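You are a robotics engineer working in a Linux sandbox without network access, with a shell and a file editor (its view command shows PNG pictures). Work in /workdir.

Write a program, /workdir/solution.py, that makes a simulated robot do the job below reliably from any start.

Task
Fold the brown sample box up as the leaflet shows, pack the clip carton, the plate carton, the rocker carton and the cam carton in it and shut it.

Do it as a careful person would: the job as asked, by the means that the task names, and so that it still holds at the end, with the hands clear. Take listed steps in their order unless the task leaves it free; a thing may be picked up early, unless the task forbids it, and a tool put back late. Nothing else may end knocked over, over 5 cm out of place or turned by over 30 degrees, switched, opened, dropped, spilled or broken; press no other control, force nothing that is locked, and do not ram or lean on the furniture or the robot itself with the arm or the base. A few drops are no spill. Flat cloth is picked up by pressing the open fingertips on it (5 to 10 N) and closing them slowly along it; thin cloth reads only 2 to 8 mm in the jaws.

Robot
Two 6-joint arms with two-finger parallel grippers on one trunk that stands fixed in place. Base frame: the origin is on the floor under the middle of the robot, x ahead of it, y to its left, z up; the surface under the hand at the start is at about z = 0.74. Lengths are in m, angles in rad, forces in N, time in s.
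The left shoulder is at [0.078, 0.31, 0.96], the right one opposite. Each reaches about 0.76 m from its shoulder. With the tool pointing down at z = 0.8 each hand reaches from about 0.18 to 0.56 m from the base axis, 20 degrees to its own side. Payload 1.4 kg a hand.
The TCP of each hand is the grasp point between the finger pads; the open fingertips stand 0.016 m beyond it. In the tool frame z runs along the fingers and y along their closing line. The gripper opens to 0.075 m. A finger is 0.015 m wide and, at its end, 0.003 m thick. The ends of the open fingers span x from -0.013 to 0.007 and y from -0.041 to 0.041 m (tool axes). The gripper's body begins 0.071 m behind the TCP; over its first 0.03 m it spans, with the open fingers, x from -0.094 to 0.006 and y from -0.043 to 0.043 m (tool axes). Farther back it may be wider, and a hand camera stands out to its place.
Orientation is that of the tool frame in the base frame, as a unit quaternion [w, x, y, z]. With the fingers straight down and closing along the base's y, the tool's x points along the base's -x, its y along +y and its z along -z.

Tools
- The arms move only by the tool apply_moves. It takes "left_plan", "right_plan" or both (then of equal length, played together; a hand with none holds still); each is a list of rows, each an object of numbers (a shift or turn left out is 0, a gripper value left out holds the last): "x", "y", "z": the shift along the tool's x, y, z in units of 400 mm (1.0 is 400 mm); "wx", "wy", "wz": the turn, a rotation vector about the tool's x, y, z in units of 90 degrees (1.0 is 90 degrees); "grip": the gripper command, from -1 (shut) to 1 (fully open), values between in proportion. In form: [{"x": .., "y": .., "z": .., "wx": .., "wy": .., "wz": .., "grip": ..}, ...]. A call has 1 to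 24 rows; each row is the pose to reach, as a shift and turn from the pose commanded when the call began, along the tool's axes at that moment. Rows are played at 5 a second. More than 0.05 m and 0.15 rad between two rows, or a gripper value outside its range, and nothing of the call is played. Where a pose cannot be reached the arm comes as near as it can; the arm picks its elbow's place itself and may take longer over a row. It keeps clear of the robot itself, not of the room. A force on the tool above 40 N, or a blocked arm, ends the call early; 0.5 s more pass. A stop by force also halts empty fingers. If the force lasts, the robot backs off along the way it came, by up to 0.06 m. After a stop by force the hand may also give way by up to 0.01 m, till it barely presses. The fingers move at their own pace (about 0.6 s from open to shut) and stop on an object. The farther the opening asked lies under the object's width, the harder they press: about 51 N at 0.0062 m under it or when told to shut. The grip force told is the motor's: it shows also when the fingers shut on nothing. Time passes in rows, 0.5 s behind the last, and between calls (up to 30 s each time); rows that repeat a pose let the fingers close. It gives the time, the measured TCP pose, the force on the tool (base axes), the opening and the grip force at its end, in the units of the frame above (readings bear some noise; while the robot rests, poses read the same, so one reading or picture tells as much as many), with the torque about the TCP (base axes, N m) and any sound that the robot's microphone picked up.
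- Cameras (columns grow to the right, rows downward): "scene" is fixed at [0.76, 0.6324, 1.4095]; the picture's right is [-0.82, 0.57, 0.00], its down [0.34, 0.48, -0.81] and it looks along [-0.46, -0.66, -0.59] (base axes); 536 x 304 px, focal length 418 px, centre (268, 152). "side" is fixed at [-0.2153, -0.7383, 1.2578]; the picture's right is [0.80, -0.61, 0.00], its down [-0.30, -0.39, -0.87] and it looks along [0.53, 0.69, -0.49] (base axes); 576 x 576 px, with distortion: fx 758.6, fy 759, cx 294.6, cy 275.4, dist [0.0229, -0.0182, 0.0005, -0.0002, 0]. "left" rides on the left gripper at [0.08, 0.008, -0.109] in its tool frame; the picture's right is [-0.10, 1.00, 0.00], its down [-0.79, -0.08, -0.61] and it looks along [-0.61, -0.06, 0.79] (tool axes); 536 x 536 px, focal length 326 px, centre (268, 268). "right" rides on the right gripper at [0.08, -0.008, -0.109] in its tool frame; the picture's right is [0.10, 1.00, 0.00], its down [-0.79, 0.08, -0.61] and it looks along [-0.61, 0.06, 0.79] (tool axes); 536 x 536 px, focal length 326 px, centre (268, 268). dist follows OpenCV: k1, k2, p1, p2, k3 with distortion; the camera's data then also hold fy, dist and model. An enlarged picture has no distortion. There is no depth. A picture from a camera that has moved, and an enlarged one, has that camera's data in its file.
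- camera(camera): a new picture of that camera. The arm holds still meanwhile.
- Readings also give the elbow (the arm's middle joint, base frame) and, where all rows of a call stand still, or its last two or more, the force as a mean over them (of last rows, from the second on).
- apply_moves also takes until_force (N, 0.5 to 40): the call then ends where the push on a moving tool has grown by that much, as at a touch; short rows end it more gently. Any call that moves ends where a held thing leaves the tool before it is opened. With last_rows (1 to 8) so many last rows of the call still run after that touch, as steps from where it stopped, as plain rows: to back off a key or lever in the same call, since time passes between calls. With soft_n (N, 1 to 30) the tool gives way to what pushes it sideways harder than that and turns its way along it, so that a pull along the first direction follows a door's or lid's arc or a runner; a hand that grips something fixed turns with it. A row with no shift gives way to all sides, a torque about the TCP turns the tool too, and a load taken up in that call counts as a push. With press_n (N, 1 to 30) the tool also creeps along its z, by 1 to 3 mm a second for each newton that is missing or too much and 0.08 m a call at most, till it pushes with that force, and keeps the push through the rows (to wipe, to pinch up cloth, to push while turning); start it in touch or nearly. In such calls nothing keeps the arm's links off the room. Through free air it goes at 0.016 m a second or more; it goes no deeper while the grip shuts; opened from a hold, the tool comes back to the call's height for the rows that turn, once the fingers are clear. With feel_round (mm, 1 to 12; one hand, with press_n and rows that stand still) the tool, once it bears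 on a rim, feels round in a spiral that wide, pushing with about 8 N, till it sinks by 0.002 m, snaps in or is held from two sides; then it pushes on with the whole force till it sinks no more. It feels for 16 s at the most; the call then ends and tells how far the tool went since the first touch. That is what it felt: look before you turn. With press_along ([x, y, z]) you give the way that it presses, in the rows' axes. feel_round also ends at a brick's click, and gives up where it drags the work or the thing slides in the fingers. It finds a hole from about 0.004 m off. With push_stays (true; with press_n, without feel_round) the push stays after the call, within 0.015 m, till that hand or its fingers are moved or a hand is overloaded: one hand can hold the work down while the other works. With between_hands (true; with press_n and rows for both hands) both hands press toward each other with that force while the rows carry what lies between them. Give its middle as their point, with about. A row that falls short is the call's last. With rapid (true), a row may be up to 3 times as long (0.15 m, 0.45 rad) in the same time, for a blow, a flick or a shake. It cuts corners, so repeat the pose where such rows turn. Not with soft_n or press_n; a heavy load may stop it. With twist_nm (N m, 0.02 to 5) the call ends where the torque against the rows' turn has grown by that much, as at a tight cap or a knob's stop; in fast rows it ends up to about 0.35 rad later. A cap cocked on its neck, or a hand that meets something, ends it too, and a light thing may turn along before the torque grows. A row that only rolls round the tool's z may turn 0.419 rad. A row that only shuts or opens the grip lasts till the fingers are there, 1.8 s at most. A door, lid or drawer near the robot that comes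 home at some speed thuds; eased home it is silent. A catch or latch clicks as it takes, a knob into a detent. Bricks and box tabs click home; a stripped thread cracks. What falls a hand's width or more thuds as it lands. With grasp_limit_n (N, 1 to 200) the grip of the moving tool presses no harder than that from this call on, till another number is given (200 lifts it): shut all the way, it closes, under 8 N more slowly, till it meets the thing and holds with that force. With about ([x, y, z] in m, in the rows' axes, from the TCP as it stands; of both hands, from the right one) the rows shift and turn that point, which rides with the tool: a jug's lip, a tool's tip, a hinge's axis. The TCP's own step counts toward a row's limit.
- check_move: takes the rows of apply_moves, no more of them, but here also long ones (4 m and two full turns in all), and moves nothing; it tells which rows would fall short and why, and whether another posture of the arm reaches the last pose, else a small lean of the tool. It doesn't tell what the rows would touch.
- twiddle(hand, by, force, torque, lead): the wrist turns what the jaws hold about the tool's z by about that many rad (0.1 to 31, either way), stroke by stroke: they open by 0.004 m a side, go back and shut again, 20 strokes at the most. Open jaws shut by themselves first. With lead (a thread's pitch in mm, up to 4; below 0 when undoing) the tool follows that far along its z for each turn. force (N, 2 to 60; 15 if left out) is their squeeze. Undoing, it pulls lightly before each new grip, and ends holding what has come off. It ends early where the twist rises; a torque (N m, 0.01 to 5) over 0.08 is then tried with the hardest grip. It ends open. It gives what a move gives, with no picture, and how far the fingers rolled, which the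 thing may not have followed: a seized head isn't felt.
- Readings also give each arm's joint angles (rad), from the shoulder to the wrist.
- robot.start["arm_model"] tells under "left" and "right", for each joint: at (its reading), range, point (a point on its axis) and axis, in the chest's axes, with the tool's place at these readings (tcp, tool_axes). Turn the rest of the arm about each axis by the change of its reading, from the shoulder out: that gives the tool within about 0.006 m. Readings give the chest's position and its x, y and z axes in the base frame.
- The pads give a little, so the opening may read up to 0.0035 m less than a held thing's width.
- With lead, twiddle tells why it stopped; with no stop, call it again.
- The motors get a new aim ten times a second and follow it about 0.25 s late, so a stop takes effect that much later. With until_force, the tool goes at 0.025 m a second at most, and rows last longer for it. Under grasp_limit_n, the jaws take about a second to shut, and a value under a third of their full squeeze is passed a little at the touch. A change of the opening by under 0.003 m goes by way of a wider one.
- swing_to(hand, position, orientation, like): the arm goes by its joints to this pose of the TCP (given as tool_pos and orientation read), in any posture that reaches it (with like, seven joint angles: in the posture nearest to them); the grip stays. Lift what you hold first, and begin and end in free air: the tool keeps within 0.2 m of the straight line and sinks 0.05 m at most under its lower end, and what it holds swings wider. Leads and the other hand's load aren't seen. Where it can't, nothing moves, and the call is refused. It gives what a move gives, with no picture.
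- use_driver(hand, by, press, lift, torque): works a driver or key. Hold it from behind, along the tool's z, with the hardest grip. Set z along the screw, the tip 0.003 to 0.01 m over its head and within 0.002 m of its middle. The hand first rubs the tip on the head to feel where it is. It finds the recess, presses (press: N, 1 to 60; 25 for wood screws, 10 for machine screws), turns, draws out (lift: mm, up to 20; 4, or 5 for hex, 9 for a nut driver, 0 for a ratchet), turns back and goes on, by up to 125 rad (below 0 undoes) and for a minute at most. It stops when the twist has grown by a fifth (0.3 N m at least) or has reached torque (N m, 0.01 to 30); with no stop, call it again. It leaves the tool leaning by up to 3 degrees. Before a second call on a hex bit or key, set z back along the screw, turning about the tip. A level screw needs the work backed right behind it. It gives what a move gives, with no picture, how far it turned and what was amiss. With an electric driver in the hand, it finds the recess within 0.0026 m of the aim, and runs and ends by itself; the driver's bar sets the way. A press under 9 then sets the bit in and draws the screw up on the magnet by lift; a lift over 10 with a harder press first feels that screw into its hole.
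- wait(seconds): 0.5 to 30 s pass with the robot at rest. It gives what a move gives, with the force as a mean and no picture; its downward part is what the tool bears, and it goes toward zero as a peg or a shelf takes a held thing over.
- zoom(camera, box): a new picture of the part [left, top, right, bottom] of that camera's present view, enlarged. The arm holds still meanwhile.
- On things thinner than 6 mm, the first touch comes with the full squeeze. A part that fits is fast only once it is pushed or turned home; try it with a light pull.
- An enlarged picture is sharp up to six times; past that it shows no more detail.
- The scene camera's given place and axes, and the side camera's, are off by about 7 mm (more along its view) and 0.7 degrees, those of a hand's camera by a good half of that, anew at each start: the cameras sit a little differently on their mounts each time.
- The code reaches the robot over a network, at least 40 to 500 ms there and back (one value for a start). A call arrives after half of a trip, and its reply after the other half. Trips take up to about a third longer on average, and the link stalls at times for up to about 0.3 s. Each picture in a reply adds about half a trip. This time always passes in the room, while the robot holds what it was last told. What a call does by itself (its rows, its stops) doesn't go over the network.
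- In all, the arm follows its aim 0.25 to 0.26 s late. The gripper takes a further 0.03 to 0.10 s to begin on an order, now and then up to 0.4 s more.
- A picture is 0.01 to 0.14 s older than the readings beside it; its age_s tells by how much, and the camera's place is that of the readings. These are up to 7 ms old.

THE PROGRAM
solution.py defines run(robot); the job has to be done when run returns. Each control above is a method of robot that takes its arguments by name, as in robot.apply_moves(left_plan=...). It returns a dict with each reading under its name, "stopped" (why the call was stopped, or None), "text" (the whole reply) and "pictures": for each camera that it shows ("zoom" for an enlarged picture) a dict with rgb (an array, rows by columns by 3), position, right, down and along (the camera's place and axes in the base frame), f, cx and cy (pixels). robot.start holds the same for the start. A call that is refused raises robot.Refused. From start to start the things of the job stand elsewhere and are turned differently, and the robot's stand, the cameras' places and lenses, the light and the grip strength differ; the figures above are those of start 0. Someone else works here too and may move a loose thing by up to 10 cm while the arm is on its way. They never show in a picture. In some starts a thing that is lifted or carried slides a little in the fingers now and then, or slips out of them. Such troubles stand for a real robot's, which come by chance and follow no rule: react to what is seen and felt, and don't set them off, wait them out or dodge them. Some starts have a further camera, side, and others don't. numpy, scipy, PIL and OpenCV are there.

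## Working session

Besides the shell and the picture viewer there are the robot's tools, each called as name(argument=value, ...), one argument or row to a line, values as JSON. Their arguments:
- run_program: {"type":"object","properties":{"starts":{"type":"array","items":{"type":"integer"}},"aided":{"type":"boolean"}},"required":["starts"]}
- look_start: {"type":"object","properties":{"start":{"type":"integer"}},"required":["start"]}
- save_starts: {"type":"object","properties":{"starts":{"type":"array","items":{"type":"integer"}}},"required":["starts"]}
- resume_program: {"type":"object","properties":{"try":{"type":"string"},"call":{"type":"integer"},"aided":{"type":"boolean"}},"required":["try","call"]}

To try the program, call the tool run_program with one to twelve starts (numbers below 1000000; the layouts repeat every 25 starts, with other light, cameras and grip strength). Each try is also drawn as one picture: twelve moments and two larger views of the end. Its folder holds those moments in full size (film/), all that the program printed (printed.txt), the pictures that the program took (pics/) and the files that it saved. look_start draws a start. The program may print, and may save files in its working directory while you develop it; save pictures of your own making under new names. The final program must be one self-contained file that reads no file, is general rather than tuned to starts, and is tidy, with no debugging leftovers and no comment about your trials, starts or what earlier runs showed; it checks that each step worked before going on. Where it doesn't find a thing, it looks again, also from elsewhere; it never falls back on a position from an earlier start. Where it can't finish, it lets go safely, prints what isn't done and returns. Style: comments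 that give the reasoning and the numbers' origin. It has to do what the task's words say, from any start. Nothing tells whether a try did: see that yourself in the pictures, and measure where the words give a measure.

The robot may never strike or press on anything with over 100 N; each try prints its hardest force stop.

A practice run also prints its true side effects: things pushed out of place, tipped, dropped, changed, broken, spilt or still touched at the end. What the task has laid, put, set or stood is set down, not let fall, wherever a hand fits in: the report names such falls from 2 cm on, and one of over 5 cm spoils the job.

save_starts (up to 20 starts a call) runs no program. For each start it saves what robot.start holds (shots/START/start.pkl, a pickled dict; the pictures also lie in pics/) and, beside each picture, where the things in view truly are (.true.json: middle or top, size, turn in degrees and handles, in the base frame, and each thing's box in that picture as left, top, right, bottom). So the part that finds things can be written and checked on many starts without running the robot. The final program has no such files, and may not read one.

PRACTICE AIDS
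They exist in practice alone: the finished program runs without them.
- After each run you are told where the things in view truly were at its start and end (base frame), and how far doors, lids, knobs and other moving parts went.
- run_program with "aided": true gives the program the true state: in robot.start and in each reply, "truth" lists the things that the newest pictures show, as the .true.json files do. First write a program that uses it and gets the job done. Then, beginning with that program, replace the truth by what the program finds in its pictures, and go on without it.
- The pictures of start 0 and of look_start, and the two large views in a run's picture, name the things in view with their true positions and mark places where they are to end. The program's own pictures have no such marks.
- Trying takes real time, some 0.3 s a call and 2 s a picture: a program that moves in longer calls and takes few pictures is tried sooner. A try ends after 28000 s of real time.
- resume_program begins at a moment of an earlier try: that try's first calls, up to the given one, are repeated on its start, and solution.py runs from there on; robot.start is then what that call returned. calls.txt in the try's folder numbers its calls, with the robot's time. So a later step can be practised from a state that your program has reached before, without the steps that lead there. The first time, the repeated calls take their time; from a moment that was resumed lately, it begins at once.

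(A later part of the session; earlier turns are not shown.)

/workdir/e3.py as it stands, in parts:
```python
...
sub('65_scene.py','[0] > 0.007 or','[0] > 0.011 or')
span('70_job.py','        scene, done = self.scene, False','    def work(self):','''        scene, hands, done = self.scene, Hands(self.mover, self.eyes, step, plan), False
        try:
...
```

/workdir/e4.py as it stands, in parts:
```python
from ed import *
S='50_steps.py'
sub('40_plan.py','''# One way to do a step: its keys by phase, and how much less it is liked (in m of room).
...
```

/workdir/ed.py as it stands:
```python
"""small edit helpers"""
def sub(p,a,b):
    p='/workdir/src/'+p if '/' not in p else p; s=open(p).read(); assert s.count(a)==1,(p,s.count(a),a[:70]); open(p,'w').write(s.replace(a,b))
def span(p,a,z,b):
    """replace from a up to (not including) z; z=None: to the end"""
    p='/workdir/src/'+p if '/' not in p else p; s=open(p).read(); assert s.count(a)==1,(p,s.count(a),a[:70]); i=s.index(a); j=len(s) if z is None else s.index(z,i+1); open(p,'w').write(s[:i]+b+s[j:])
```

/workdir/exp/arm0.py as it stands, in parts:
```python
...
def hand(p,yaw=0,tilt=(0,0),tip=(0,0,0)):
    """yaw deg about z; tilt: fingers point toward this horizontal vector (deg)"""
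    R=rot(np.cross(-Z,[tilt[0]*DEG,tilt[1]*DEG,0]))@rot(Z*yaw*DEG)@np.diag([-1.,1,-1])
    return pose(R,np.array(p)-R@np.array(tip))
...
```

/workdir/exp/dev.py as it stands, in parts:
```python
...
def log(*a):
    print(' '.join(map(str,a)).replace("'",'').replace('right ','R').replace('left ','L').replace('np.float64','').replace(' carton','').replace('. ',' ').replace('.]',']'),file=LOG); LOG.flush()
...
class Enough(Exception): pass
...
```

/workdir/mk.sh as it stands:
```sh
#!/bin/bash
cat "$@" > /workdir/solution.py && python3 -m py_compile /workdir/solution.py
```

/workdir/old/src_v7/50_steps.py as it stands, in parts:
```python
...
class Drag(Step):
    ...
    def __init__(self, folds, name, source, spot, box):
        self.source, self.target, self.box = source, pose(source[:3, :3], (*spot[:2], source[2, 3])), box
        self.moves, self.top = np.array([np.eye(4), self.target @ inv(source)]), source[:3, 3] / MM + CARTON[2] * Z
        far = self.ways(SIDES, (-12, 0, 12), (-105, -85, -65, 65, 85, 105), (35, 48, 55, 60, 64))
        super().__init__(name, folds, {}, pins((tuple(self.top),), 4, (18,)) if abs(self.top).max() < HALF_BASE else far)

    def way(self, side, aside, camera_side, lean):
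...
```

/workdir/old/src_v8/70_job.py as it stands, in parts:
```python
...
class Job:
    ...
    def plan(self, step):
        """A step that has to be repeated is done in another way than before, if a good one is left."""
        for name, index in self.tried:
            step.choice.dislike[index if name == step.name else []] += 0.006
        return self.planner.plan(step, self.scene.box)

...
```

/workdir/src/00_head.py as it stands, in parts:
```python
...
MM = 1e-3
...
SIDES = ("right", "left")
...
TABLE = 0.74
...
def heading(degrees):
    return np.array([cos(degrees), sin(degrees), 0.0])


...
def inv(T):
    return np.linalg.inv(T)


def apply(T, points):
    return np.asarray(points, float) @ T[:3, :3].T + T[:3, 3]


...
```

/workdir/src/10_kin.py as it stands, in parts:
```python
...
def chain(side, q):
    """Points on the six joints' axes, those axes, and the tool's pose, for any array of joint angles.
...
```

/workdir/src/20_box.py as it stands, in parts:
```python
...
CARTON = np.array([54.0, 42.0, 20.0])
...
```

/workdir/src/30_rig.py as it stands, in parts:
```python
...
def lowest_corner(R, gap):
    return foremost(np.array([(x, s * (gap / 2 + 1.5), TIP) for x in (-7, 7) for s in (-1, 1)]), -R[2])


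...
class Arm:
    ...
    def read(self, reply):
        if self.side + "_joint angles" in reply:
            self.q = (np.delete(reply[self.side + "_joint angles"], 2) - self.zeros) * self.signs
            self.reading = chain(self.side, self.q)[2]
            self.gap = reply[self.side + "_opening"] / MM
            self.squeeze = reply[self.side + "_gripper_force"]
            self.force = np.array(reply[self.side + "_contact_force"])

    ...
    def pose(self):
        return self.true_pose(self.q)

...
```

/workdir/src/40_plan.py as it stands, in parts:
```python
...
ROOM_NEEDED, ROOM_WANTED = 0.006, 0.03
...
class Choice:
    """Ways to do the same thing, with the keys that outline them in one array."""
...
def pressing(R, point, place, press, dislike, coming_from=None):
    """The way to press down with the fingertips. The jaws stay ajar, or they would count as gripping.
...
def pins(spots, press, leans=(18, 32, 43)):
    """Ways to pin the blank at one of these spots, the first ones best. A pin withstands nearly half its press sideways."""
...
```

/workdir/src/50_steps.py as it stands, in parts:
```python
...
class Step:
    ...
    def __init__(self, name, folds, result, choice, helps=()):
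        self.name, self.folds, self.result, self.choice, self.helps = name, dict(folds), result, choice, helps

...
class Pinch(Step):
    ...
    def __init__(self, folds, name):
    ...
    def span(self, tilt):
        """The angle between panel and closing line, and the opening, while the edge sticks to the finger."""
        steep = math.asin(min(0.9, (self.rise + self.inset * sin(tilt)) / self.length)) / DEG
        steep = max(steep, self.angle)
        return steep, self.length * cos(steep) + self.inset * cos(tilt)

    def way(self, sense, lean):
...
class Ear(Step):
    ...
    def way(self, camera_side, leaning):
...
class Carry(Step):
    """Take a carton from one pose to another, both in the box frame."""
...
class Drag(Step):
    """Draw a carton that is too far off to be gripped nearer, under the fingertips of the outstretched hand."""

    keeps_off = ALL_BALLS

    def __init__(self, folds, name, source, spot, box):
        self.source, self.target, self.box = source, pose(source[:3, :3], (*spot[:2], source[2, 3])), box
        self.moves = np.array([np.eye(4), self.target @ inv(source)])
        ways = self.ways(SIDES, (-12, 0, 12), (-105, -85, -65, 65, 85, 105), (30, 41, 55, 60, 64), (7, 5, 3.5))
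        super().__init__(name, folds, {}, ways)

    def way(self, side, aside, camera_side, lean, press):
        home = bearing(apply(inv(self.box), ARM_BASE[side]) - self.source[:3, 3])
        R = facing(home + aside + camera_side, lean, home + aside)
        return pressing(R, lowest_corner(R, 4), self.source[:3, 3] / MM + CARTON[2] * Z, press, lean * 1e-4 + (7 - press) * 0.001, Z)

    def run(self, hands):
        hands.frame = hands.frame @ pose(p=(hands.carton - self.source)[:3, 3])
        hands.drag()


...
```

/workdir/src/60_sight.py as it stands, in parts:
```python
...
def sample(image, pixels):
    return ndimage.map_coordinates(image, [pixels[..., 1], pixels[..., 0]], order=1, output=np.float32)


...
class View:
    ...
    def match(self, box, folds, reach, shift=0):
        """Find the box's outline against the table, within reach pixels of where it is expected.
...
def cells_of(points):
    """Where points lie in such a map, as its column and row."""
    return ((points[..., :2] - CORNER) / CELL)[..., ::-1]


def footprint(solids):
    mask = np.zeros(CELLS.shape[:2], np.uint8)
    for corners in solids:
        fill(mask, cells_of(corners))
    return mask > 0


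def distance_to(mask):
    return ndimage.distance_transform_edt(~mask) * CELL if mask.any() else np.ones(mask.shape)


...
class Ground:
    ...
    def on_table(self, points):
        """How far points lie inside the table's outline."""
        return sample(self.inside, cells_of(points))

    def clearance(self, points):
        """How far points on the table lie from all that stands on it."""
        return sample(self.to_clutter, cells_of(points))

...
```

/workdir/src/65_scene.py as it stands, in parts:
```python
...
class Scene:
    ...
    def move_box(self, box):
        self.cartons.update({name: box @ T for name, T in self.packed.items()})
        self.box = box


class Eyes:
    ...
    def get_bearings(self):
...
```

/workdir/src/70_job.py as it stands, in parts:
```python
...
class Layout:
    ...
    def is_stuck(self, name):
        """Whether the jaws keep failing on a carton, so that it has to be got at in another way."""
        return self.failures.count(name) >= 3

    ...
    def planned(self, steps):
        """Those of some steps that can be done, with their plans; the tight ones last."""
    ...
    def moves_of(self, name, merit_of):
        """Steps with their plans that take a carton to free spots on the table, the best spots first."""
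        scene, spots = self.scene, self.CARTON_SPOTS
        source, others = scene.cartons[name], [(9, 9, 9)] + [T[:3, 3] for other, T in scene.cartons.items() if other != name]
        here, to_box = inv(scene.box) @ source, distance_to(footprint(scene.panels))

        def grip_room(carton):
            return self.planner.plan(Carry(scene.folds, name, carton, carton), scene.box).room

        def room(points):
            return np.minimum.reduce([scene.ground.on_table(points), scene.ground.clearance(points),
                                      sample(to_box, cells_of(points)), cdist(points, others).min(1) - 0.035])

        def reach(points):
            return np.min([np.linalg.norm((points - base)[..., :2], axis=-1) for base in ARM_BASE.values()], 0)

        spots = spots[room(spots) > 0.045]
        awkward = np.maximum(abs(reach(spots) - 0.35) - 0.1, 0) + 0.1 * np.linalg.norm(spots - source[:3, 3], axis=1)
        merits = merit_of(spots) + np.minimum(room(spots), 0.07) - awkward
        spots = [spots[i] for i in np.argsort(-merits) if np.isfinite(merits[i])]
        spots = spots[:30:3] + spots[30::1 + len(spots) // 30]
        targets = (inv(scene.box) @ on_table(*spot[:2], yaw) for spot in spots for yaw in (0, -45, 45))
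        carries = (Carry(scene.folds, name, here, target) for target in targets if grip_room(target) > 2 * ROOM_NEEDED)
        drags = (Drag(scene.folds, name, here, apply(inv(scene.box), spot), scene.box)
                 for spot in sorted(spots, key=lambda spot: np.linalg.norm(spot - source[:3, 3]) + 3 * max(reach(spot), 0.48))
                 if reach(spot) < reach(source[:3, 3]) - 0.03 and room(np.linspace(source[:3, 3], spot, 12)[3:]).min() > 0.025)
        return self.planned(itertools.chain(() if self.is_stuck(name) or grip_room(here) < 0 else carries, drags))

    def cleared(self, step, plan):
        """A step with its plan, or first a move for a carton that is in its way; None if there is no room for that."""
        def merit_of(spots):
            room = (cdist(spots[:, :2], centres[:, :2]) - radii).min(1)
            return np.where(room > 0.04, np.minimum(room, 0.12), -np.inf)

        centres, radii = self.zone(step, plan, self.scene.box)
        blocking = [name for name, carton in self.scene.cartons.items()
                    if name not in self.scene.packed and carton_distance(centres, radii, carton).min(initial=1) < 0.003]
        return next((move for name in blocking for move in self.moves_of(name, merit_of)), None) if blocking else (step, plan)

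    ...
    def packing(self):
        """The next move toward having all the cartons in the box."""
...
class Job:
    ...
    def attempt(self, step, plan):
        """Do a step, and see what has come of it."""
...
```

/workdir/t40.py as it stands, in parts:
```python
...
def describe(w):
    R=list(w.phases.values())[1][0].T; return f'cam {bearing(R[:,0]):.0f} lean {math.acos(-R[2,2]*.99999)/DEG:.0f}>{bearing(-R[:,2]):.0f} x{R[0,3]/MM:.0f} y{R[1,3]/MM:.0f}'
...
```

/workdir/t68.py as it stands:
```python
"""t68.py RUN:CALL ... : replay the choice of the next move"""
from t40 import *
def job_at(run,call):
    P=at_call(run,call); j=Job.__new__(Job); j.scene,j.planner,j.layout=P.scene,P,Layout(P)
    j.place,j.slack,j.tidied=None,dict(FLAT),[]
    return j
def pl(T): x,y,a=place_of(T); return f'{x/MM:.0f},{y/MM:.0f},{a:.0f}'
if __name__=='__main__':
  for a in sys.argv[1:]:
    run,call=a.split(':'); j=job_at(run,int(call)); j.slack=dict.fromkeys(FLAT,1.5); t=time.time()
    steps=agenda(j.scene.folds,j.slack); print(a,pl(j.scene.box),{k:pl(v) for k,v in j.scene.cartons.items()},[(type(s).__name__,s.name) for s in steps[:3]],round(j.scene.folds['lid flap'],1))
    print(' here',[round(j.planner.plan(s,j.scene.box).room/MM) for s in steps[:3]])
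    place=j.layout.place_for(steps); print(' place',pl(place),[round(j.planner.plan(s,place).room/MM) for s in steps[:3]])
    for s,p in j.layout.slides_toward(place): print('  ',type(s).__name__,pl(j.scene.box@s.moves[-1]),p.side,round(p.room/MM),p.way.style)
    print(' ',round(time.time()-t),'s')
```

```bash
cd /workdir && rm -rf old/src_v16b && cat > t106.py <<'E'
from t68 import *
import re
cases=[]
for f in sorted(glob.glob('runs/100_*/log.txt')+glob.glob('runs/095_*/log.txt')+glob.glob('runs/081_*/log.txt')):
    for l in open(f):
        m=re.match(r'#(\d+) Drag (\w+)',l)
        if m: cases.append((f.split('/')[1],int(m[1]),m[2]+' carton'))
for run,call,name in cases[:14]:
    j=job_at(run,call); s=j.scene; t=time.time(); j.layout.failures=[name]*3
    mv=next(j.layout.moves_of(name,lambda sp:-np.linalg.norm(sp-s.box[:3,3],axis=-1)/2),None)
    print(run,call,name[:4],pl(s.cartons[name]),'->',*([pl(s.box@mv[0].target),mv[1].side,round(mv[1].room/MM),describe(mv[1].way),mv[1].way.style] if mv else [None]),round(time.time()-t,1))
E
python3 t106.py > v/before.txt; cat v/before.txt
cat > e_tmp.py <<'E'
from ed import *
sub('50_steps.py','''    """Draw a carton that is too far off to be gripped nearer, under the fingertips of the outstretched hand."""
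''','''    """Draw a carton that can't be gripped along under the fingertips: outstretched if it is far off, upright if it is hemmed in."""
''')
sub('50_steps.py','''        self.moves = np.array([np.eye(4), self.target @ inv(source)])
        ways = self.ways(SIDES, (-12, 0, 12), (-105, -85, -65, 65, 85, 105), (30, 41, 55, 60, 64), (7, 5, 3.5))
        super().__init__(name, folds, {}, ways)
''','''        self.moves, self.top = np.array([np.eye(4), self.target @ inv(source)]), source[:3, 3] / MM + CARTON[2] * Z
        outstretched = self.ways(SIDES, (-12, 0, 12), (-105, -85, -65, 65, 85, 105), (30, 41, 55, 60, 64), (7, 5, 3.5))
        super().__init__(name, folds, {}, Choice(outstretched.ways + pins((tuple(self.top),), 7, (18, 32)).ways))
''')
sub('50_steps.py','''pressing(R, lowest_corner(R, 4), self.source[:3, 3] / MM + CARTON[2] * Z, press,''','''pressing(R, lowest_corner(R, 4), self.top, press,''')
span('70_job.py','''        spots = spots[room(spots) > 0.045]
''','''    def cleared(''','''        def some(spots):
            return spots[:30:3] + spots[30::1 + len(spots) // 30]

        def drags():
            """Straight ways to where the carton can be gripped, or at least toward an arm's easy reach of 0.48 m."""
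            in_line = [spot for spot in spots if np.linalg.norm(spot - start) > 0.03 and room(np.linspace(start, spot, 12)[3:]).min() > 0.025]
            for spot in some(sorted(in_line, key=lambda spot: np.linalg.norm(spot - start) + 3 * max(reach(spot), 0.48))):
                drag = Drag(scene.folds, name, here, apply(inv(scene.box), spot), scene.box)
                if max(reach(spot), 0.48) < reach(start) - 0.03 or grip_room(drag.target) > 2 * ROOM_NEEDED:
                    yield drag

        start, spots = source[:3, 3], spots[room(spots) > 0.045]
        awkward = np.maximum(abs(reach(spots) - 0.35) - 0.1, 0) + 0.1 * np.linalg.norm(spots - start, axis=1)
        merits = merit_of(spots) + np.minimum(room(spots), 0.07) - awkward
        spots = [spots[i] for i in np.argsort(-merits) if np.isfinite(merits[i])]
        targets = (inv(scene.box) @ on_table(*spot[:2], yaw) for spot in some(spots) for yaw in (0, -45, 45))
        carries = (Carry(scene.folds, name, here, target) for target in targets if grip_room(target) > 2 * ROOM_NEEDED)
        return self.planned(itertools.chain(() if self.is_stuck(name) or grip_room(here) < 0 else carries, drags()))

''')
E
python3 e_tmp.py && python3 t106.py; awk 'length>140' src/*.py
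```

```text
081_start439 829 rock 642,-26,12 -> 495,100,12 right 25 cam -71 lean 30>-174 x229 y-178 ('right', 0, 105, 30, 5) 0.2
081_start439 880 clip 682,143,-125 -> 525,205,-125 left 26 cam 49 lean 30>135 x321 y-24 ('left', -12, -85, 30, 5) 0.1
081_start439 889 clip 682,140,45 -> 525,205,45 left 26 cam 49 lean 30>135 x320 y-27 ('left', -12, -85, 30, 5) 0.1
081_start439 934 clip 680,140,-123 -> 525,205,-123 left 26 cam 49 lean 30>135 x318 y-27 ('left', -12, -85, 30, 5) 0.2
081_start439 943 clip 683,141,46 -> 525,205,46 left 25 cam 44 lean 30>147 x325 y-23 ('left', 0, -105, 30, 5) 0.1
081_start439 953 clip 678,131,46 -> 510,145,46 left 26 cam 48 lean 30>134 x313 y-34 ('left', -12, -85, 30, 5) 0.2
081_start441 935 rock 653,-30,-16 -> 465,70,-16 left 23 cam -73 lean 41>-159 x176 y180 ('left', 12, 85, 41, 3.5) 0.2
081_start442 810 clip 684,-95,53 -> 525,-200,53 right 29 cam 152 lean 41>-138 x255 y78 ('right', 0, -65, 41, 5) 0.2
081_start442 927 rock 718,82,13 -> 480,100,14 left 29 cam 120 lean 55>-165 x214 y234 ('left', 12, -65, 55, 3.5) 0.1
081_start442 932 rock 703,76,-40 -> 495,85,-40 left 29 cam 83 lean 41>170 x202 y228 ('left', -12, -85, 41, 3.5) 0.1
095_start464 911 clip 702,124,-33 -> 510,190,-33 left 31 cam 104 lean 41>175 x240 y292 ('left', -12, -65, 41, 3.5) 0.1
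095_start466 981 rock 657,-31,-18 -> 495,85,-18 left 22 cam -73 lean 41>-160 x181 y175 ('left', 12, 85, 41, 3.5) 0.2
095_start467 997 rock 705,77,-34 -> 480,70,-34 left 32 cam 91 lean 41>177 x148 y272 ('left', -12, -85, 41, 3.5) 0.1
095_start469 797 rock 619,-68,51 -> 510,-125,51 right 26 cam -81 lean 30>-149 x232 y-117 ('right', -12, 65, 30, 7) 0.2
081_start439 829 rock 642,-26,12 -> 495,100,12 right 25 cam -71 lean 30>-174 x229 y-178 ('right', 0, 105, 30, 5) 0.3
081_start439 880 clip 682,143,-125 -> 525,190,-125 left 26 cam 49 lean 30>135 x321 y-24 ('left', -12, -85, 30, 5) 0.2
081_start439 889 clip 682,140,45 -> 525,190,45 left 26 cam 49 lean 30>135 x320 y-27 ('left', -12, -85, 30, 5) 0.2
081_start439 934 clip 680,140,-123 -> 525,190,-123 left 26 cam 49 lean 30>135 x318 y-27 ('left', -12, -85, 30, 5) 0.2
081_start439 943 clip 683,141,46 -> 525,190,46 left 25 cam 44 lean 30>147 x325 y-23 ('left', 0, -105, 30, 5) 0.2
081_start439 953 clip 678,131,46 -> 525,175,46 left 26 cam 48 lean 30>134 x313 y-34 ('left', -12, -85, 30, 5) 0.2
081_start441 935 rock 653,-30,-16 -> 480,70,-16 left 23 cam -73 lean 41>-159 x176 y180 ('left', 12, 85, 41, 3.5) 0.2
081_start442 810 clip 684,-95,53 -> 525,-185,53 right 29 cam 152 lean 41>-138 x255 y78 ('right', 0, -65, 41, 5) 0.2
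081_start442 927 rock 718,82,13 -> 510,130,14 left 29 cam 120 lean 55>-165 x214 y234 ('left', 12, -65, 55, 3.5) 0.1
081_start442 932 rock 703,76,-40 -> 510,130,-40 left 29 cam 80 lean 41>-178 x203 y234 ('left', 0, -105, 41, 3.5) 0.2
095_start464 911 clip 702,124,-33 -> 525,175,-33 left 31 cam 101 lean 41>-173 x239 y293 ('left', 0, -85, 41, 3.5) 0.2
095_start466 981 rock 657,-31,-18 -> 480,70,-18 left 22 cam -73 lean 41>-160 x181 y175 ('left', 12, 85, 41, 3.5) 0.2
095_start467 997 rock 705,77,-34 -> 510,130,-34 left 32 cam 91 lean 41>177 x148 y272 ('left', -12, -85, 41, 3.5) 0.2
095_start469 797 rock 619,-68,51 -> 495,-95,51 right 29 cam -132 lean 32>-150 x235 y-120 () 0.2
            in_line = [spot for spot in spots if np.linalg.norm(spot - start) > 0.03 and room(np.linspace(start, spot, 12)[3:]).min() > 0.025]
```

```bash
cd /workdir && cat > e_tmp.py <<'E'
from ed import *
sub('70_job.py','''            in_line = [spot for spot in spots if np.linalg.norm(spot - start) > 0.03 and room(np.linspace(start, spot, 12)[3:]).min() > 0.025]
            for spot in some(sorted(in_line, key=lambda spot: np.linalg.norm(spot - start) + 3 * max(reach(spot), 0.48))):
''','''            in_line = [spot for spot in spots if math.dist(start, spot) > 0.03 and room(np.linspace(start, spot, 12)[3:]).min() > 0.025]
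            for spot in some(sorted(in_line, key=lambda spot: math.dist(start, spot) + 3 * max(reach(spot), 0.48))):
''')
E
python3 e_tmp.py; awk 'length>140' src/*.py; cat exp/v.py; cat exp/aid.py
cat > exp/v.py <<'E'
def work(self):
    self.eyes.get_bearings(); s=self.scene; L=self.layout; name='cam carton'
    def do(step):
        p=self.planner.plan(step,s.box)
        if p.room>0: self.attempt(step,p)
        else: log('no plan',type(step).__name__)
    here=lambda n: inv(s.box)@s.cartons[n]
    do(Carry(s.folds,name,here(name),inv(s.box)@on_table(.235,-.5,-45)))
    for goal in ((.225,-.44),(.25,-.45)):
        do(Drag(s.folds,name,here(name),apply(inv(s.box),np.array((*goal,TABLE))),s.box))
        for _ in range(2):
            mv=next(L.moves_of(name,lambda sp:-np.linalg.norm(sp-s.box[:3,3],axis=-1)/2),None)
            log('move',mv and type(mv[0]).__name__)
            if not mv or isinstance(mv[0],Carry): break
            self.attempt(*mv)
    name='rocker carton'
    for i,lean in enumerate((0,18,32,0)):
        st=Drag(s.folds,name,here(name),apply(inv(s.box),np.array((.47,.0,TABLE) if i%2==0 else (.39,.08,TABLE))),s.box)
        st.choice=Choice([w for w in st.choice.ways if w.style==() and abs(w.dislike-lean*1e-4)<1e-6]); do(st)
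    raise Enough('done')
Job.work=work
E
./mk.sh src/*.py exp/dev.py exp/aid.py exp/v.py
```

```text
def work(self):
    self.eyes.get_bearings(); s=self.scene; c=s.cartons['clip carton'][:3,3]
    for n in('plate carton','rocker carton'):
        m=next(self.layout.moves_of(n,lambda p:np.minimum(np.linalg.norm(p-c,axis=1),.35)),None)
        if m: self.attempt(*m)
    n='clip carton'
    for _ in range(2):
        c=s.cartons[n]; spot=c[:3,3]+.06*unit((-1,.1,0)); st=Drag(s.folds,n,inv(s.box)@c,apply(inv(s.box),spot),s.box)
        if _==0: st.choice=Choice([w for w in st.choice.ways if w.style[-1]<4])
        p=self.planner.plan(st,s.box); log('X',pl(c),p.room,p.way and p.way.style)
        if p.room>0: self.attempt(st,p); log('X',TRUTH[n]['centre'])
Job.work=work
Job.finish=lambda self: None
COUNT={}; T0=time.time(); BUDGET=[4200]
_attempt2=Job.attempt
def attempt2(self,step,plan):
    k=(type(step).__name__,step.name); COUNT[k]=COUNT.get(k,0)+1
    if COUNT[k]>{'Pinch':14,'Slide':12,'Shift':14,'Carry':10,'Drag':8,'Shut':4,'Roll':4}.get(k[0],5) or time.time()-T0>BUDGET[0]: raise Enough(f'too many {k}')
    _attempt2(self,step,plan)
Job.attempt=attempt2
```

run_program(
  starts=[493],
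  aided=true,
)

```text
start 493: the program ran to its end; ended at 291 s after 209 calls; force stops 0; side effects: none; picture: runs/103_start493/film.png
truly, at the start (base frame, m): brown sample box middle [0.269, -0.16, 0.741], turned 107.0 degrees; clip carton middle [0.497, 0.141, 0.75], turned -170.0 degrees; brown sample box inside top [0.268, -0.16, 0.743], turned 107.0 degrees; plate carton middle [0.576, 0.069, 0.75], turned 51.0 degrees; rocker carton middle [0.381, 0.095, 0.75], turned -169.0 degrees; cam carton middle [0.457, -0.018, 0.75], turned 41.0 degrees; brown sample box front wall middle [0.364, -0.131, 0.741], turned to -0.0 degrees (shut 90.0, open 0.0); brown sample box wall top middle [0.389, -0.123, 0.741], turned to 0.0 degrees (shut 90.0, open 0.0); brown sample box right side middle [0.24, -0.065, 0.741], turned to 0.0 degrees (shut 90.0, open 0.0); brown sample box right front ear middle [0.338, -0.035, 0.741], turned to -0.0 degrees (shut 90.0, open 0.0); brown sample box inner wall middle [0.413, -0.116, 0.741], turned to 0.0 degrees (shut 90.0, open 0.0); brown sample box left side middle [0.298, -0.255, 0.741], turned to 0.0 degrees (shut 90.0, open 0.0); brown sample box left front ear middle [0.395, -0.225, 0.741], turned to -0.0 degrees (shut 90.0, open 0.0); brown sample box back wall middle [0.174, -0.188, 0.741], turned to -0.0 degrees (shut 90.0, open 0.0); brown sample box right back ear middle [0.146, -0.094, 0.741], turned to 0.0 degrees (shut 90.0, open 0.0); leaflet middle [0.488, -0.309, 0.873], turned -137.0 degrees
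truly, at the end (base frame, m): brown sample box middle [0.269, -0.16, 0.741], turned 107.0 degrees; clip carton middle [0.497, 0.141, 0.75], turned -170.0 degrees; brown sample box inside top [0.268, -0.16, 0.743], turned 107.0 degrees; plate carton middle [0.576, 0.069, 0.75], turned 51.0 degrees; rocker carton middle [0.405, 0.073, 0.75], turned -163.0 degrees; cam carton middle [0.248, -0.441, 0.75], turned 136.0 degrees; leaflet middle [0.488, -0.309, 0.873], turned -137.0 degrees; brown sample box left side middle [0.298, -0.255, 0.741], turned to 0.0 degrees (shut 90.0, open 0.0); brown sample box left back ear middle [0.203, -0.283, 0.741], turned to 0.0 degrees (shut 90.0, open 0.0); brown sample box left front ear middle [0.395, -0.225, 0.741], turned to -0.0 degrees (shut 90.0, open 0.0); brown sample box left lid wing middle [0.107, -0.302, 0.741], turned to 0.0 degrees (shut 90.0, open 0.0); brown sample box back wall middle [0.174, -0.188, 0.741], turned to -0.0 degrees (shut 90.0, open 0.0); brown sample box front wall middle [0.364, -0.131, 0.741], turned to -0.0 degrees (shut 90.0, open 0.0); brown sample box wall top middle [0.389, -0.123, 0.741], turned to 0.0 degrees (shut 90.0, open 0.0); brown sample box inner wall middle [0.413, -0.116, 0.741], turned to 0.0 degrees (shut 90.0, open 0.0); brown sample box lid middle [0.084, -0.216, 0.741], turned to 0.0 degrees (shut 90.0, open 0.0)
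truly, parts that move: brown sample box front wall turns from 90 (shut) to 0 (open) degrees: -0 at the start, -0 to -0 on the way, -0 at the end; brown sample box wall top turns from 90 (shut) to 0 (open) degrees: 0 at the start, 0 to 0 on the way, 0 at the end; brown sample box right side turns from 90 (shut) to 0 (open) degrees: 0 at the start, 0 to 0 on the way, 0 at the end; brown sample box right front ear turns from 90 (shut) to 0 (open) degrees: -0 at the start, -0 to -0 on the way, -0 at the end; brown sample box inner wall turns from 90 (shut) to 0 (open) degrees: 0 at the start, 0 to 0 on the way, 0 at the end; brown sample box left side turns from 90 (shut) to 0 (open) degrees: 0 at the start, 0 to 0 on the way, 0 at the end; brown sample box left front ear turns from 90 (shut) to 0 (open) degrees: -0 at the start, -0 to -0 on the way, -0 at the end; brown sample box back wall turns from 90 (shut) to 0 (open) degrees: -0 at the start, -0 to -0 on the way, -0 at the end
Not done: the clip carton is not packed; the plate carton is not packed; the rocker carton is not packed; the cam carton is not packed; the right side is not folded home; the left side is not folded home; the left back ear is not folded home; the right back ear is not folded home; the left front ear is not folded home; the right front ear is not folded home; the inner wall is not folded home; the front wall is not folded home; the right lid wing is not folded home; the left lid wing is not folded home; the lid flap is not folded home; the back wall is not folded home; the lid is not folded home
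```

```bash
cd /workdir; grep -v "look " runs/103*/log.txt | cut -c1-150 | head -70
```

```text
box 269,-160,-73 {clip: 496,140,9, plate: 577,69,51, rocker: 380,96,12, cam: 456,-19,40}
#95 Carry cam r21 cam -157 lean 30>-157 x-86 | to 235,-500,-45
    above: err -1,-2,-4 gap 74/74 sq 0 F -1,4,0 
    down: err -2,0,4 gap 74/74 sq 0 F 3,-5,1 
    grip: err -1,-1,1 gap 53/54 sq 21 F 0,0,0 
    lift: err 0,-2,-6 gap 53/54 sq 21 F -3,5,-1 
    near: err 0,0,1 gap 53/54 sq 21 F -2,0,0 
    lower: err 1,0,4 gap 53/54 sq 21 F -1,0,3 
    open: err 0,-1,0 gap 61/61 sq 0 F -1,0,1 
    leave: err -2,0,-3 gap 61/61 sq 0 F 1,0,-2 
  => 236,-502,-44 {} 
#113 Drag cam r10 cam 180 lean 0>-180 x317 | to 225,-440,-44
  => 218,-433,-44 {} 
move Drag
#128 Drag cam r6 cam 180 lean 0>-180 x246 | to 240,-500,-44
  => 246,-507,-45 {} 
move Carry
#142 Drag cam r19 cam 135 lean 0>-180 x326 | to 250,-450,-45
  => 249,-445,-44 {} 
move None
#158 Drag rocker r18 cam 45 lean 0>-180 x-213 | to 470,0,12
  => 463,9,13 {} 
#171 Drag rocker r38 cam 0 lean 18>-0 x-107 | to 390,80,13
  => 404,77,15 {} 
#183 Drag rocker r39 cam 0 lean 32>-0 x-185 | to 470,0,15
  => 452,8,15 {} 
#195 Drag rocker r26 cam 45 lean 0>-180 x-108 | to 390,80,15
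  => 406,75,16 {} 
GAVE UP done
end 291s real 204s calls 209
```

```bash
cd /workdir && cat > t107.py <<'E'
from t68 import *
import re,copy
rng=np.random.default_rng(int(sys.argv[1])); T0=time.time(); n=bad=0
runs=sorted(glob.glob('runs/100_*/log.txt')+glob.glob('runs/095_*/log.txt'))[int(sys.argv[1])::2]
for f in runs:
    L=open(f).read(); calls=[int(c) for c in re.findall(r'#(\d+) Pinch lid flap',L)]
    nxt=[int(c) for c in re.findall(r'#(\d+) (?:Carry|Drag)',L) if int(c)>calls[2]]
    if not nxt: continue
    run=f.split('/')[1]; j=job_at(run,nxt[0]+1); s=j.scene; box0,c0=s.box,dict(s.cartons); out=[]
    to_box=distance_to(footprint(s.panels))
    for name in c0:
      for k in range(3):
        s.box=box0
        for _ in range(50):
            p=c0[name][:3,3]+rng.uniform(.04,.1)*heading(rng.uniform(0,360))
            if min(s.ground.on_table(p[None])[0],s.ground.clearance(p[None])[0],sample(to_box,cells_of(p[None]))[0])>.035: break
        else: continue
        s.cartons={name:pose(c0[name][:3,:3],p)}; seq=[]; n+=1; start=pl(s.cartons[name])
        for _ in range(8):
            try: st,pn=j.layout.packing()
            except Setback as e: seq.append('FAIL'); break
            seq.append(type(st).__name__[:2]+str(round(pn.room/MM)))
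            if st.name=='box': s.move_box(s.box@st.moves[-1])
            else: s.cartons[name]=s.box@st.target
            if name in s.packed: break
        if name not in s.packed: bad+=1
        if name not in s.packed or len(seq)>3: out.append(f'{pl(c0[name])}>{start}:'+' '.join(seq))
    print(run,pl(box0),*out,sep=' | ',flush=True)
    if time.time()-T0>200: break
print(n,bad,time.time()-T0)
E
(timeout 400 python3 t107.py 0 > v/a.txt 2>&1 & timeout 400 python3 t107.py 1 > v/b.txt 2>&1; wait); cut -c1-330 v/a.txt v/b.txt
```

```text
095_start462 | 399,62,20
095_start464 | 361,-61,-20 | 702,124,-33>801,112,-33:Sh43 FAIL
095_start466 | 463,128,-31
095_start468 | 340,4,-10
095_start470 | 507,59,-70
095_start472 | 381,2,-29 | 242,-339,140>180,-407,140:Sh30 Dr7 Ca18 Ca21
100_start450 | 363,61,20
100_start452 | 333,-197,18
100_start454 | 402,-61,-19 | 752,-40,-7>779,-106,-7:Sh44 FAIL
100_start456 | 461,29,19
100_start458 | 321,-177,16
100_start460 | 324,32,11
144 2 103.8630919456482
095_start463 | 342,-155,14
095_start465 | 367,-57,-19
095_start467 | 439,-89,-30
095_start469 | 439,127,-21
095_start471 | 359,-28,-10
095_start473 | 319,-162,1
100_start451 | 365,1,1
100_start453 | 405,86,29
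100_start455 | 411,-80,-22
100_start457 | 334,-169,28
100_start459 | 401,-57,-20 | 310,-356,36>258,-349,36:Sh47 Sh34 Sh44 Sh30 FAIL | 310,-356,36>372,-361,36:Sh47 Sh34 Sh44 Sh30 FAIL | 310,-356,36>266,-321,36:Sh47 Sh34 Sh44 Sh30 FAIL
132 3 239.03000736236572
```

```bash
cd /workdir && cat > t108.py <<'E'
from t68 import *
import re
f='runs/100_start459/log.txt'; L=open(f).read(); calls=[int(c) for c in re.findall(r'#(\d+) Pinch lid flap',L)]
nxt=[int(c) for c in re.findall(r'#(\d+) (?:Carry|Drag)',L) if int(c)>calls[2]]
j=job_at('100_start459',nxt[0]+1); s=j.scene; print({k:pl(v) for k,v in s.cartons.items()},pl(s.box))
name=[k for k,v in s.cartons.items() if v[1,3]<-.3][0]
def grip_room(T):
    c=inv(s.box)@T; return j.planner.plan(Carry(s.folds,name,c,c),s.box).room
s.cartons={}
ys=np.arange(-.44,-.19,.03)
print('x/y  ',*[f'{y:11.2f}' for y in ys])
for x in np.arange(.22,.42,.02):
    print(f'{x:.3f}',*[' '+'/'.join(f'{max(grip_room(on_table(x,y,a))/MM,-1):2.0f}' for a in (36,-45))+f'|{s.ground.clearance(np.array([(x,y,TABLE)]))[0]/MM:3.0f} ' for y in ys])
print([(pl(f),round(l,3)) for f,l in s.ground.leaflets])
E
python3 t108.py; grep -E "^#" runs/100_start459/log.txt | tail -12 | cut -c1-120; awk '/^class Ground/,/^class Unknown/' src/60_sight.py | head -120
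```

```text
{'clip carton': '310,-356,36', 'plate carton': '700,138,-29', 'rocker carton': '584,201,82', 'cam carton': '645,254,-15'} 401,-57,-20
x/y         -0.44       -0.41       -0.38       -0.35       -0.32       -0.29       -0.26       -0.23       -0.20
0.220  -1/-1|100   -1/-1| 70   -1/-1| 40   -1/-1| 10   -1/-1| 14   -1/-1| 41   -1/-1| 71   -1/-1|100   -1/-1|130 
0.240  -1/-1|102   -1/-1| 73   -1/-1| 45   -1/-1| 22   -1/-1| 28   -1/-1| 50   -1/-1| 76   -1/-1|104   -1/-1|133 
0.260  -1/-1|108   -1/-1| 81   -1/ 1| 57    1/ 5| 41    4/10| 45   -1/-1| 64   -1/-1| 86   -1/-1|112   -1/ 3|139 
0.280  -1/-1|103   10/ 6| 92    8/10| 72   14/19| 61   15/11| 63   -1/-1| 78    0/-1| 99   -1/-1|122    0/ 1|148 
0.300   3/ 8| 84   22/29| 80   17/12| 85   24/29| 81   11/ 9| 82   -1/-1| 94   -1/21|113   33/18|135   19/11|158 
0.320  17/22| 65   21/19| 60   24/21| 67   20/25| 85   -1/ 9|102   -1/-1|112   -1/20|128   21/26|148   35/29|170 
0.340  24/25| 47    8/11| 40   14/ 8| 50    9/18| 71   -1/ 6| 88   -1/-1|107   -1/-1|124   14/17|145   43/47|163 
0.360  12/12| 32   -1/ 0| 20   -1/-1| 35    9/ 4| 54   -1/ 1| 74   -1/-1| 90    5/-1|110   36/46|129   47/33|148 
0.380   2/ 2| 18   -1/-1|  0   -1/-1| 21    1/-1| 39   -1/-1| 58   -1/-1| 74    4/-1| 96   43/10|113   13/27|133 
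0.400  -1/-1|  0   -1/-1|  0   -1/-1|  5   -1/-1| 25   -1/-1| 40   -1/-1| 60    4/10| 79   14/19| 99   47/22|117 
[('506,-255,-40', np.float64(0.408))]
#841 Pinch Llid wing r43 cam -90 lean 0>-180 x58 | 
#858 Pinch lid flap r53 cam 180 lean 2>-90 x0 | 
#874 Pinch lid flap r52 cam 180 lean 0>-180 x0 | 
#890 Pinch lid flap r47 cam 180 lean 0>-180 x0 | 
#908 Shift box l39 cam 90 lean 2>-180 x-78 | to 400,-60,-20
#925 LiftLid back wall r13 cam -90 lean 0>90 x72 | cam 90 lean 43>90 x-30 
#948 Carry rocker l23 cam -168 lean 15>-168 x82 | to 360,-78,-20
#974 Carry plate l12 cam 174 lean 45>174 x208 | to 440,-44,-20
#1000 Carry cam l39 cam -178 lean 30>-178 x117 | to 422,-95,-20
#1026 Carry clip r27 cam 64 lean 0>-180 x27 | to 380,-16,-20
#1031 Carry clip r24 cam 154 lean 15>154 x34 | to 380,-16,-20
#1070 Shut lid r4 cam 173 lean 28>-137 x-14 | cam -155 lean 55>115 x-81 cam -131 lean 54>120 x-75 
class Ground:
    """The table's outline, the things on it that are to stay as they are, and the wall behind it."""

    LEAFLET_HEIGHT, LEAFLET_LEAN, CLUTTER_HEIGHT = 0.27, 33, 0.035

    def __init__(self, views, box, own_things):
        share, seen = from_above(views, lambda view: view.table)
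        table = ndimage.binary_opening(share > 0.25, iterations=2)
        own = distance_to(footprint(own_things)) <= 0.02
        outline = footprint([CELLS[table & max(patches_of(table | own, 1), key=np.count_nonzero)]])
        self.inside = distance_to(~outline) - distance_to(outline)
        foreign = (self.inside > 0.015) & seen & ~own
        clutter = foreign & (share < 0.3)
        large = sorted(patches_of(clutter, 400), key=lambda patch: cdist(CELLS[patch], [box[:2, 3]]).min())
        # Small shiny things mirror the table's colour, and show by their edges alone.
        plain, _ = from_above(views, lambda view: cv2.dilate(view.ridges, np.ones((3, 3))) < 0, 0.005)
        small = foreign & (plain < 0.4) & (distance_to(sum(large, np.zeros_like(table))) > 0.03)
        clutter = sum(patches_of(small, 5), clutter)
        self.to_clutter, self.to_tall = distance_to(clutter), distance_to(sum(large[1:], np.zeros_like(table)))
        self.leaflets = [self.foot_of(CELLS[patch], box) for patch in large[:1]]
        # The wall runs along that edge of the table which lies behind the leaflet.
        behind = bearing(self.leaflets[0][0][:, 0]) if large else 0
        self.to_wall = heading(behind + wrap(cv2.minAreaRect(np.float32(CELLS[outline]))[2] - behind, 90))
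        self.wall = (CELLS[outline] @ self.to_wall[:2]).max()

    @staticmethod
    def foot_of(cells, box):
        """The frame and the length of the leaflet's foot: its longest straight border that faces the box."""
        feet = []
        for angle in range(-90, 90):
            behind, along = ((cells - box[:2, 3]) @ heading(a)[:2] for a in (angle, angle + 90))
            border = along[behind < behind.min() + 0.02]
            middle = (behind.min(), (border.min() + border.max()) / 2, 0)
            feet.append((len(border) * (behind.min() > 0), on_table(*box[:2, 3], angle) @ pose(p=middle), np.ptp(border)))
        return max(feet, key=lambda foot: foot[0])[1:]

    def on_table(self, points):
        """How far points lie inside the table's outline."""
        return sample(self.inside, cells_of(points))

    def clearance(self, points):
        """How far points on the table lie from all that stands on it."""
        return sample(self.to_clutter, cells_of(points))

    def distance(self, points):
        """How far points in the air lie from it. The leaflet leans back; other large things count as upright."""
        height = points[..., 2] - TABLE
        distance = np.minimum.reduce([np.maximum(self.clearance(points), height - self.CLUTTER_HEIGHT),
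                                      np.maximum(sample(self.to_tall, cells_of(points)), height - self.LEAFLET_HEIGHT),
                                      self.wall - 0.01 - points @ self.to_wall])
        for foot, length in self.leaflets:
            x, y, _ = np.moveaxis(apply(inv(foot), points), -1, 0)
            before = height * sin(self.LEAFLET_LEAN) - x * cos(self.LEAFLET_LEAN)
            beside, above = abs(y) - length / 2 - 0.01, height - self.LEAFLET_HEIGHT
            distance = np.minimum(distance, np.maximum.reduce([before, beside, above]))
        return distance


# ---------------------------------------------------------------- the cartons

CARTON_COLOURS = {
    "clip carton": lambda warm, green: (warm > 1.25) & (green > 0.22),  # yellow
    "plate carton": lambda warm, green: (warm < 0.05) & (green < 0.08) & (warm + 2 * green < -0.3),  # blue
    "rocker carton": lambda warm, green: (warm > 0.9) & (green < -0.28),  # red
    "cam carton": lambda warm, green: (warm < 0.5) & (green > 0.17),  # green
}


def climb(score, start, steps, rounds):
    """The numbers near a start that score best, by ever finer steps along each."""
    best, value = np.array(start, float), score(start)
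    for fineness in 0.5 ** np.arange(rounds).repeat(2):
        for step in np.vstack([np.diag(steps), -np.diag(steps)]) * fineness:
            while (better := score(best + step)) > value:
                best, value = best + step, better
    return best, value


def hulls_of(mask):
    """The convex hulls of a mask's patches, with those that nearly touch taken as one."""
    labels, hulls = ndimage.label(ndimage.maximum_filter(mask, 5))[0] * mask, np.zeros(mask.shape, np.uint8)
    for i in np.flatnonzero(np.bincount(labels.ravel())[1:] > 20) + 1:
        fill(hulls, np.argwhere(labels == i)[:, ::-1])
    return hulls


def fit_carton(views, name, near, panels, posture):
    """How well a carton of this colour matches the views near a point (1 at best), and its pose. The panels may hide a part."""
    def corners(place, swollen=1):
        return [apply(on_table(*place), apply(posture, CARTON_CORNERS) * swollen)]

    def score(place):
        return sum(view.covered(image, corners(place)) for view, image in zip(views, evidence))

    views = [view for view in views if view.sees(corners((*near, 0))[0]).mean() > 0.7]
    views = sorted(views, key=lambda view: np.linalg.norm(view.camera[:3, 3] - (*near, TABLE)))[:4]
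    if not views:
        return 0.0, None
    hulls, clear = [view.hulls[name] for view in views], [view.past(panels, (*near, TABLE + 0.01)) for view in views]
    # The label's coloured border is too thin to show from afar, so white beside a hull counts nearly as much.
    # In front of the box, so does all that is bluer than card.
    pale = [view.label | (view.warm < 0.5) & view.silhouette(panels) for view in views]
    evidence = [np.float32(np.where(hull, 1, np.where(likely > sum(view.hulls.values()), 0.8, -1))) * mask
                for view, hull, likely, mask in zip(views, hulls, pale, clear)]
    place, _ = max((climb(score, (*near, yaw), (0.008, 0.008, 12), 5) for yaw in range(0, 180, 45)), key=lambda fit: fit[1])
    area = sum(max(view.covered(mask, corners(place)), view.covered(view.free, corners(place)) * 0.7)
               for view, mask in zip(views, clear)) + 1
    own, around = (sum(view.covered(hull, corners(place, swollen)) for view, hull in zip(views, hulls))
                   for swollen in (1, (1.6, 1.8, 1)))
    return min(score(place) - 2 * (around - own), 1.5 * own) / area, on_table(*place) @ posture


def slip_of(view, name, held):
    """How far a carton has slid along the jaws from its pose in the tool frame.

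    Up to 4.5 mm across the line of sight are the picture's own error.
    """
    evidence, tool = np.float32((2.0 * view.hulls[name] - 1) * view.free), view.arm.pose
    corners, along = apply(tool @ held, CARTON_CORNERS), unit(np.cross(Z, tool[:3, 1]))
    slip = climb(lambda slip: view.covered(evidence, [corners + slip * along]), [0], [0.004], 3)[0]
```

```bash
cd /workdir && cat > t109.py <<'E'
exec(open('t108.py').read().split('s.cartons={}')[0])
for x,y in ((.258,-.349),(.372,-.361),(.266,-.321)):
    s.cartons={name:on_table(x,y,36)}; c=inv(s.box)@s.cartons[name]
    st=Drag(s.folds,name,c,apply(inv(s.box),np.array((.315,-.365,TABLE))),s.box); p=j.planner.plan(st,s.box)
    print(x,y,'grip',round(grip_room(s.cartons[name])/MM),'drag',round(p.room/MM),'on table',s.ground.on_table(np.array([(x,y,TABLE),(.315,-.365,TABLE)])))
    t=time.time(); print([(type(a).__name__,pl(s.box@a.target),round(b.room/MM)) for a,b in itertools.islice(j.layout.moves_of(name,lambda sp:-np.linalg.norm(sp-s.box[:3,3],axis=-1)/2),6)],time.time()-t)
    try: a,b=j.layout.packing(); print(type(a).__name__,b.room)
    except Setback as e: print(e)
j=job_at('100_start459',nxt[0]+1); print(j.scene.cartons[name])
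E
python3 t109.py; grep -n -B1 -A3 "clip" runs/100_start459/log.txt | grep -v look | cut -c1-130 | head -60
```

```text
{'clip carton': '310,-356,36', 'plate carton': '700,138,-29', 'rocker carton': '584,201,82', 'cam carton': '645,254,-15'} 401,-57,-20
0.258 -0.349 grip -1000 drag 24 on table [0.042 0.071]
[('Drag', '285,-335,36', 24), ('Drag', '300,-365,36', 24), ('Drag', '315,-365,36', 24), ('Drag', '330,-365,36', 24)] 0.9178712368011475
Drag 0.024000000000000056
0.372 -0.361 grip 1 drag 23 on table [0.114 0.071]
[('Drag', '330,-395,36', 23), ('Drag', '315,-380,36', 23), ('Drag', '300,-365,36', 23), ('Drag', '570,-95,36', 23), ('Drag', '585,-80,36', 23), ('Drag', '585,-50,36', 23)] 4.696474552154541
Drag 0.023351789340376853
0.266 -0.321 grip 9 drag 25 on table [0.067 0.071]
[('Carry', '240,-95,0', 9), ('Carry', '240,-80,0', 9), ('Carry', '495,-170,0', 9), ('Carry', '495,-170,-45', 6), ('Carry', '495,-170,45', 9), ('Carry', '495,-200,45', 9)] 1.0634651184082031
Carry 0.00880135814845562
[[ 0.809 -0.     0.588  0.31 ]
 [ 0.588  0.    -0.809 -0.356]
 [ 0.     1.     0.     0.761]
 [ 0.     0.     0.     1.   ]]
1-WORK the views of the blank disagree; it may have been moved
2:box 519,-32,-52 {clip: 494,160,32, plate: 699,139,-33, rocker: 584,202,83, cam: 645,256,-20}
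3-#163 Pinch Rside r27 cam -89 lean 16>-98 x-90 | 
4-    near: err -2,2,5 gap 75/75 sq 0 F 1,0,1 
5-    press: err -3,-2,-5 gap 75/75 sq 0 F -1,1,22 
--
58-  => 522,-40,-52 {Rside: 76} 
59:#274 Carry clip r9 cam -95 lean 45>-95 x-175 | to 315,-380,-45
60-    above: err -2,0,1 gap 62/62 sq 0 F 0,1,2 
61-    down: err -2,1,3 gap 62/62 sq 0 F 0,-4,2 
62-    grip: err -2,1,2 gap 41/42 sq 22 F 0,0,1 
--
411-  => 421,-93,-21 {} 
412:#1026 Carry clip r27 cam 64 lean 0>-180 x27 | to 380,-16,-20
413-  REPLAN
414-  => 322,-383,134 {} 
415:#1031 Carry clip r24 cam 154 lean 15>154 x34 | to 380,-16,-20
416-    above: err -2,0,-1 gap 62/62 sq 0 F -1,-1,0 
417-    down: err 1,-1,2 gap 62/62 sq 0 F -2,1,1 
418-    grip: err 0,0,1 gap 41/42 sq 22 F 0,1,2 
```

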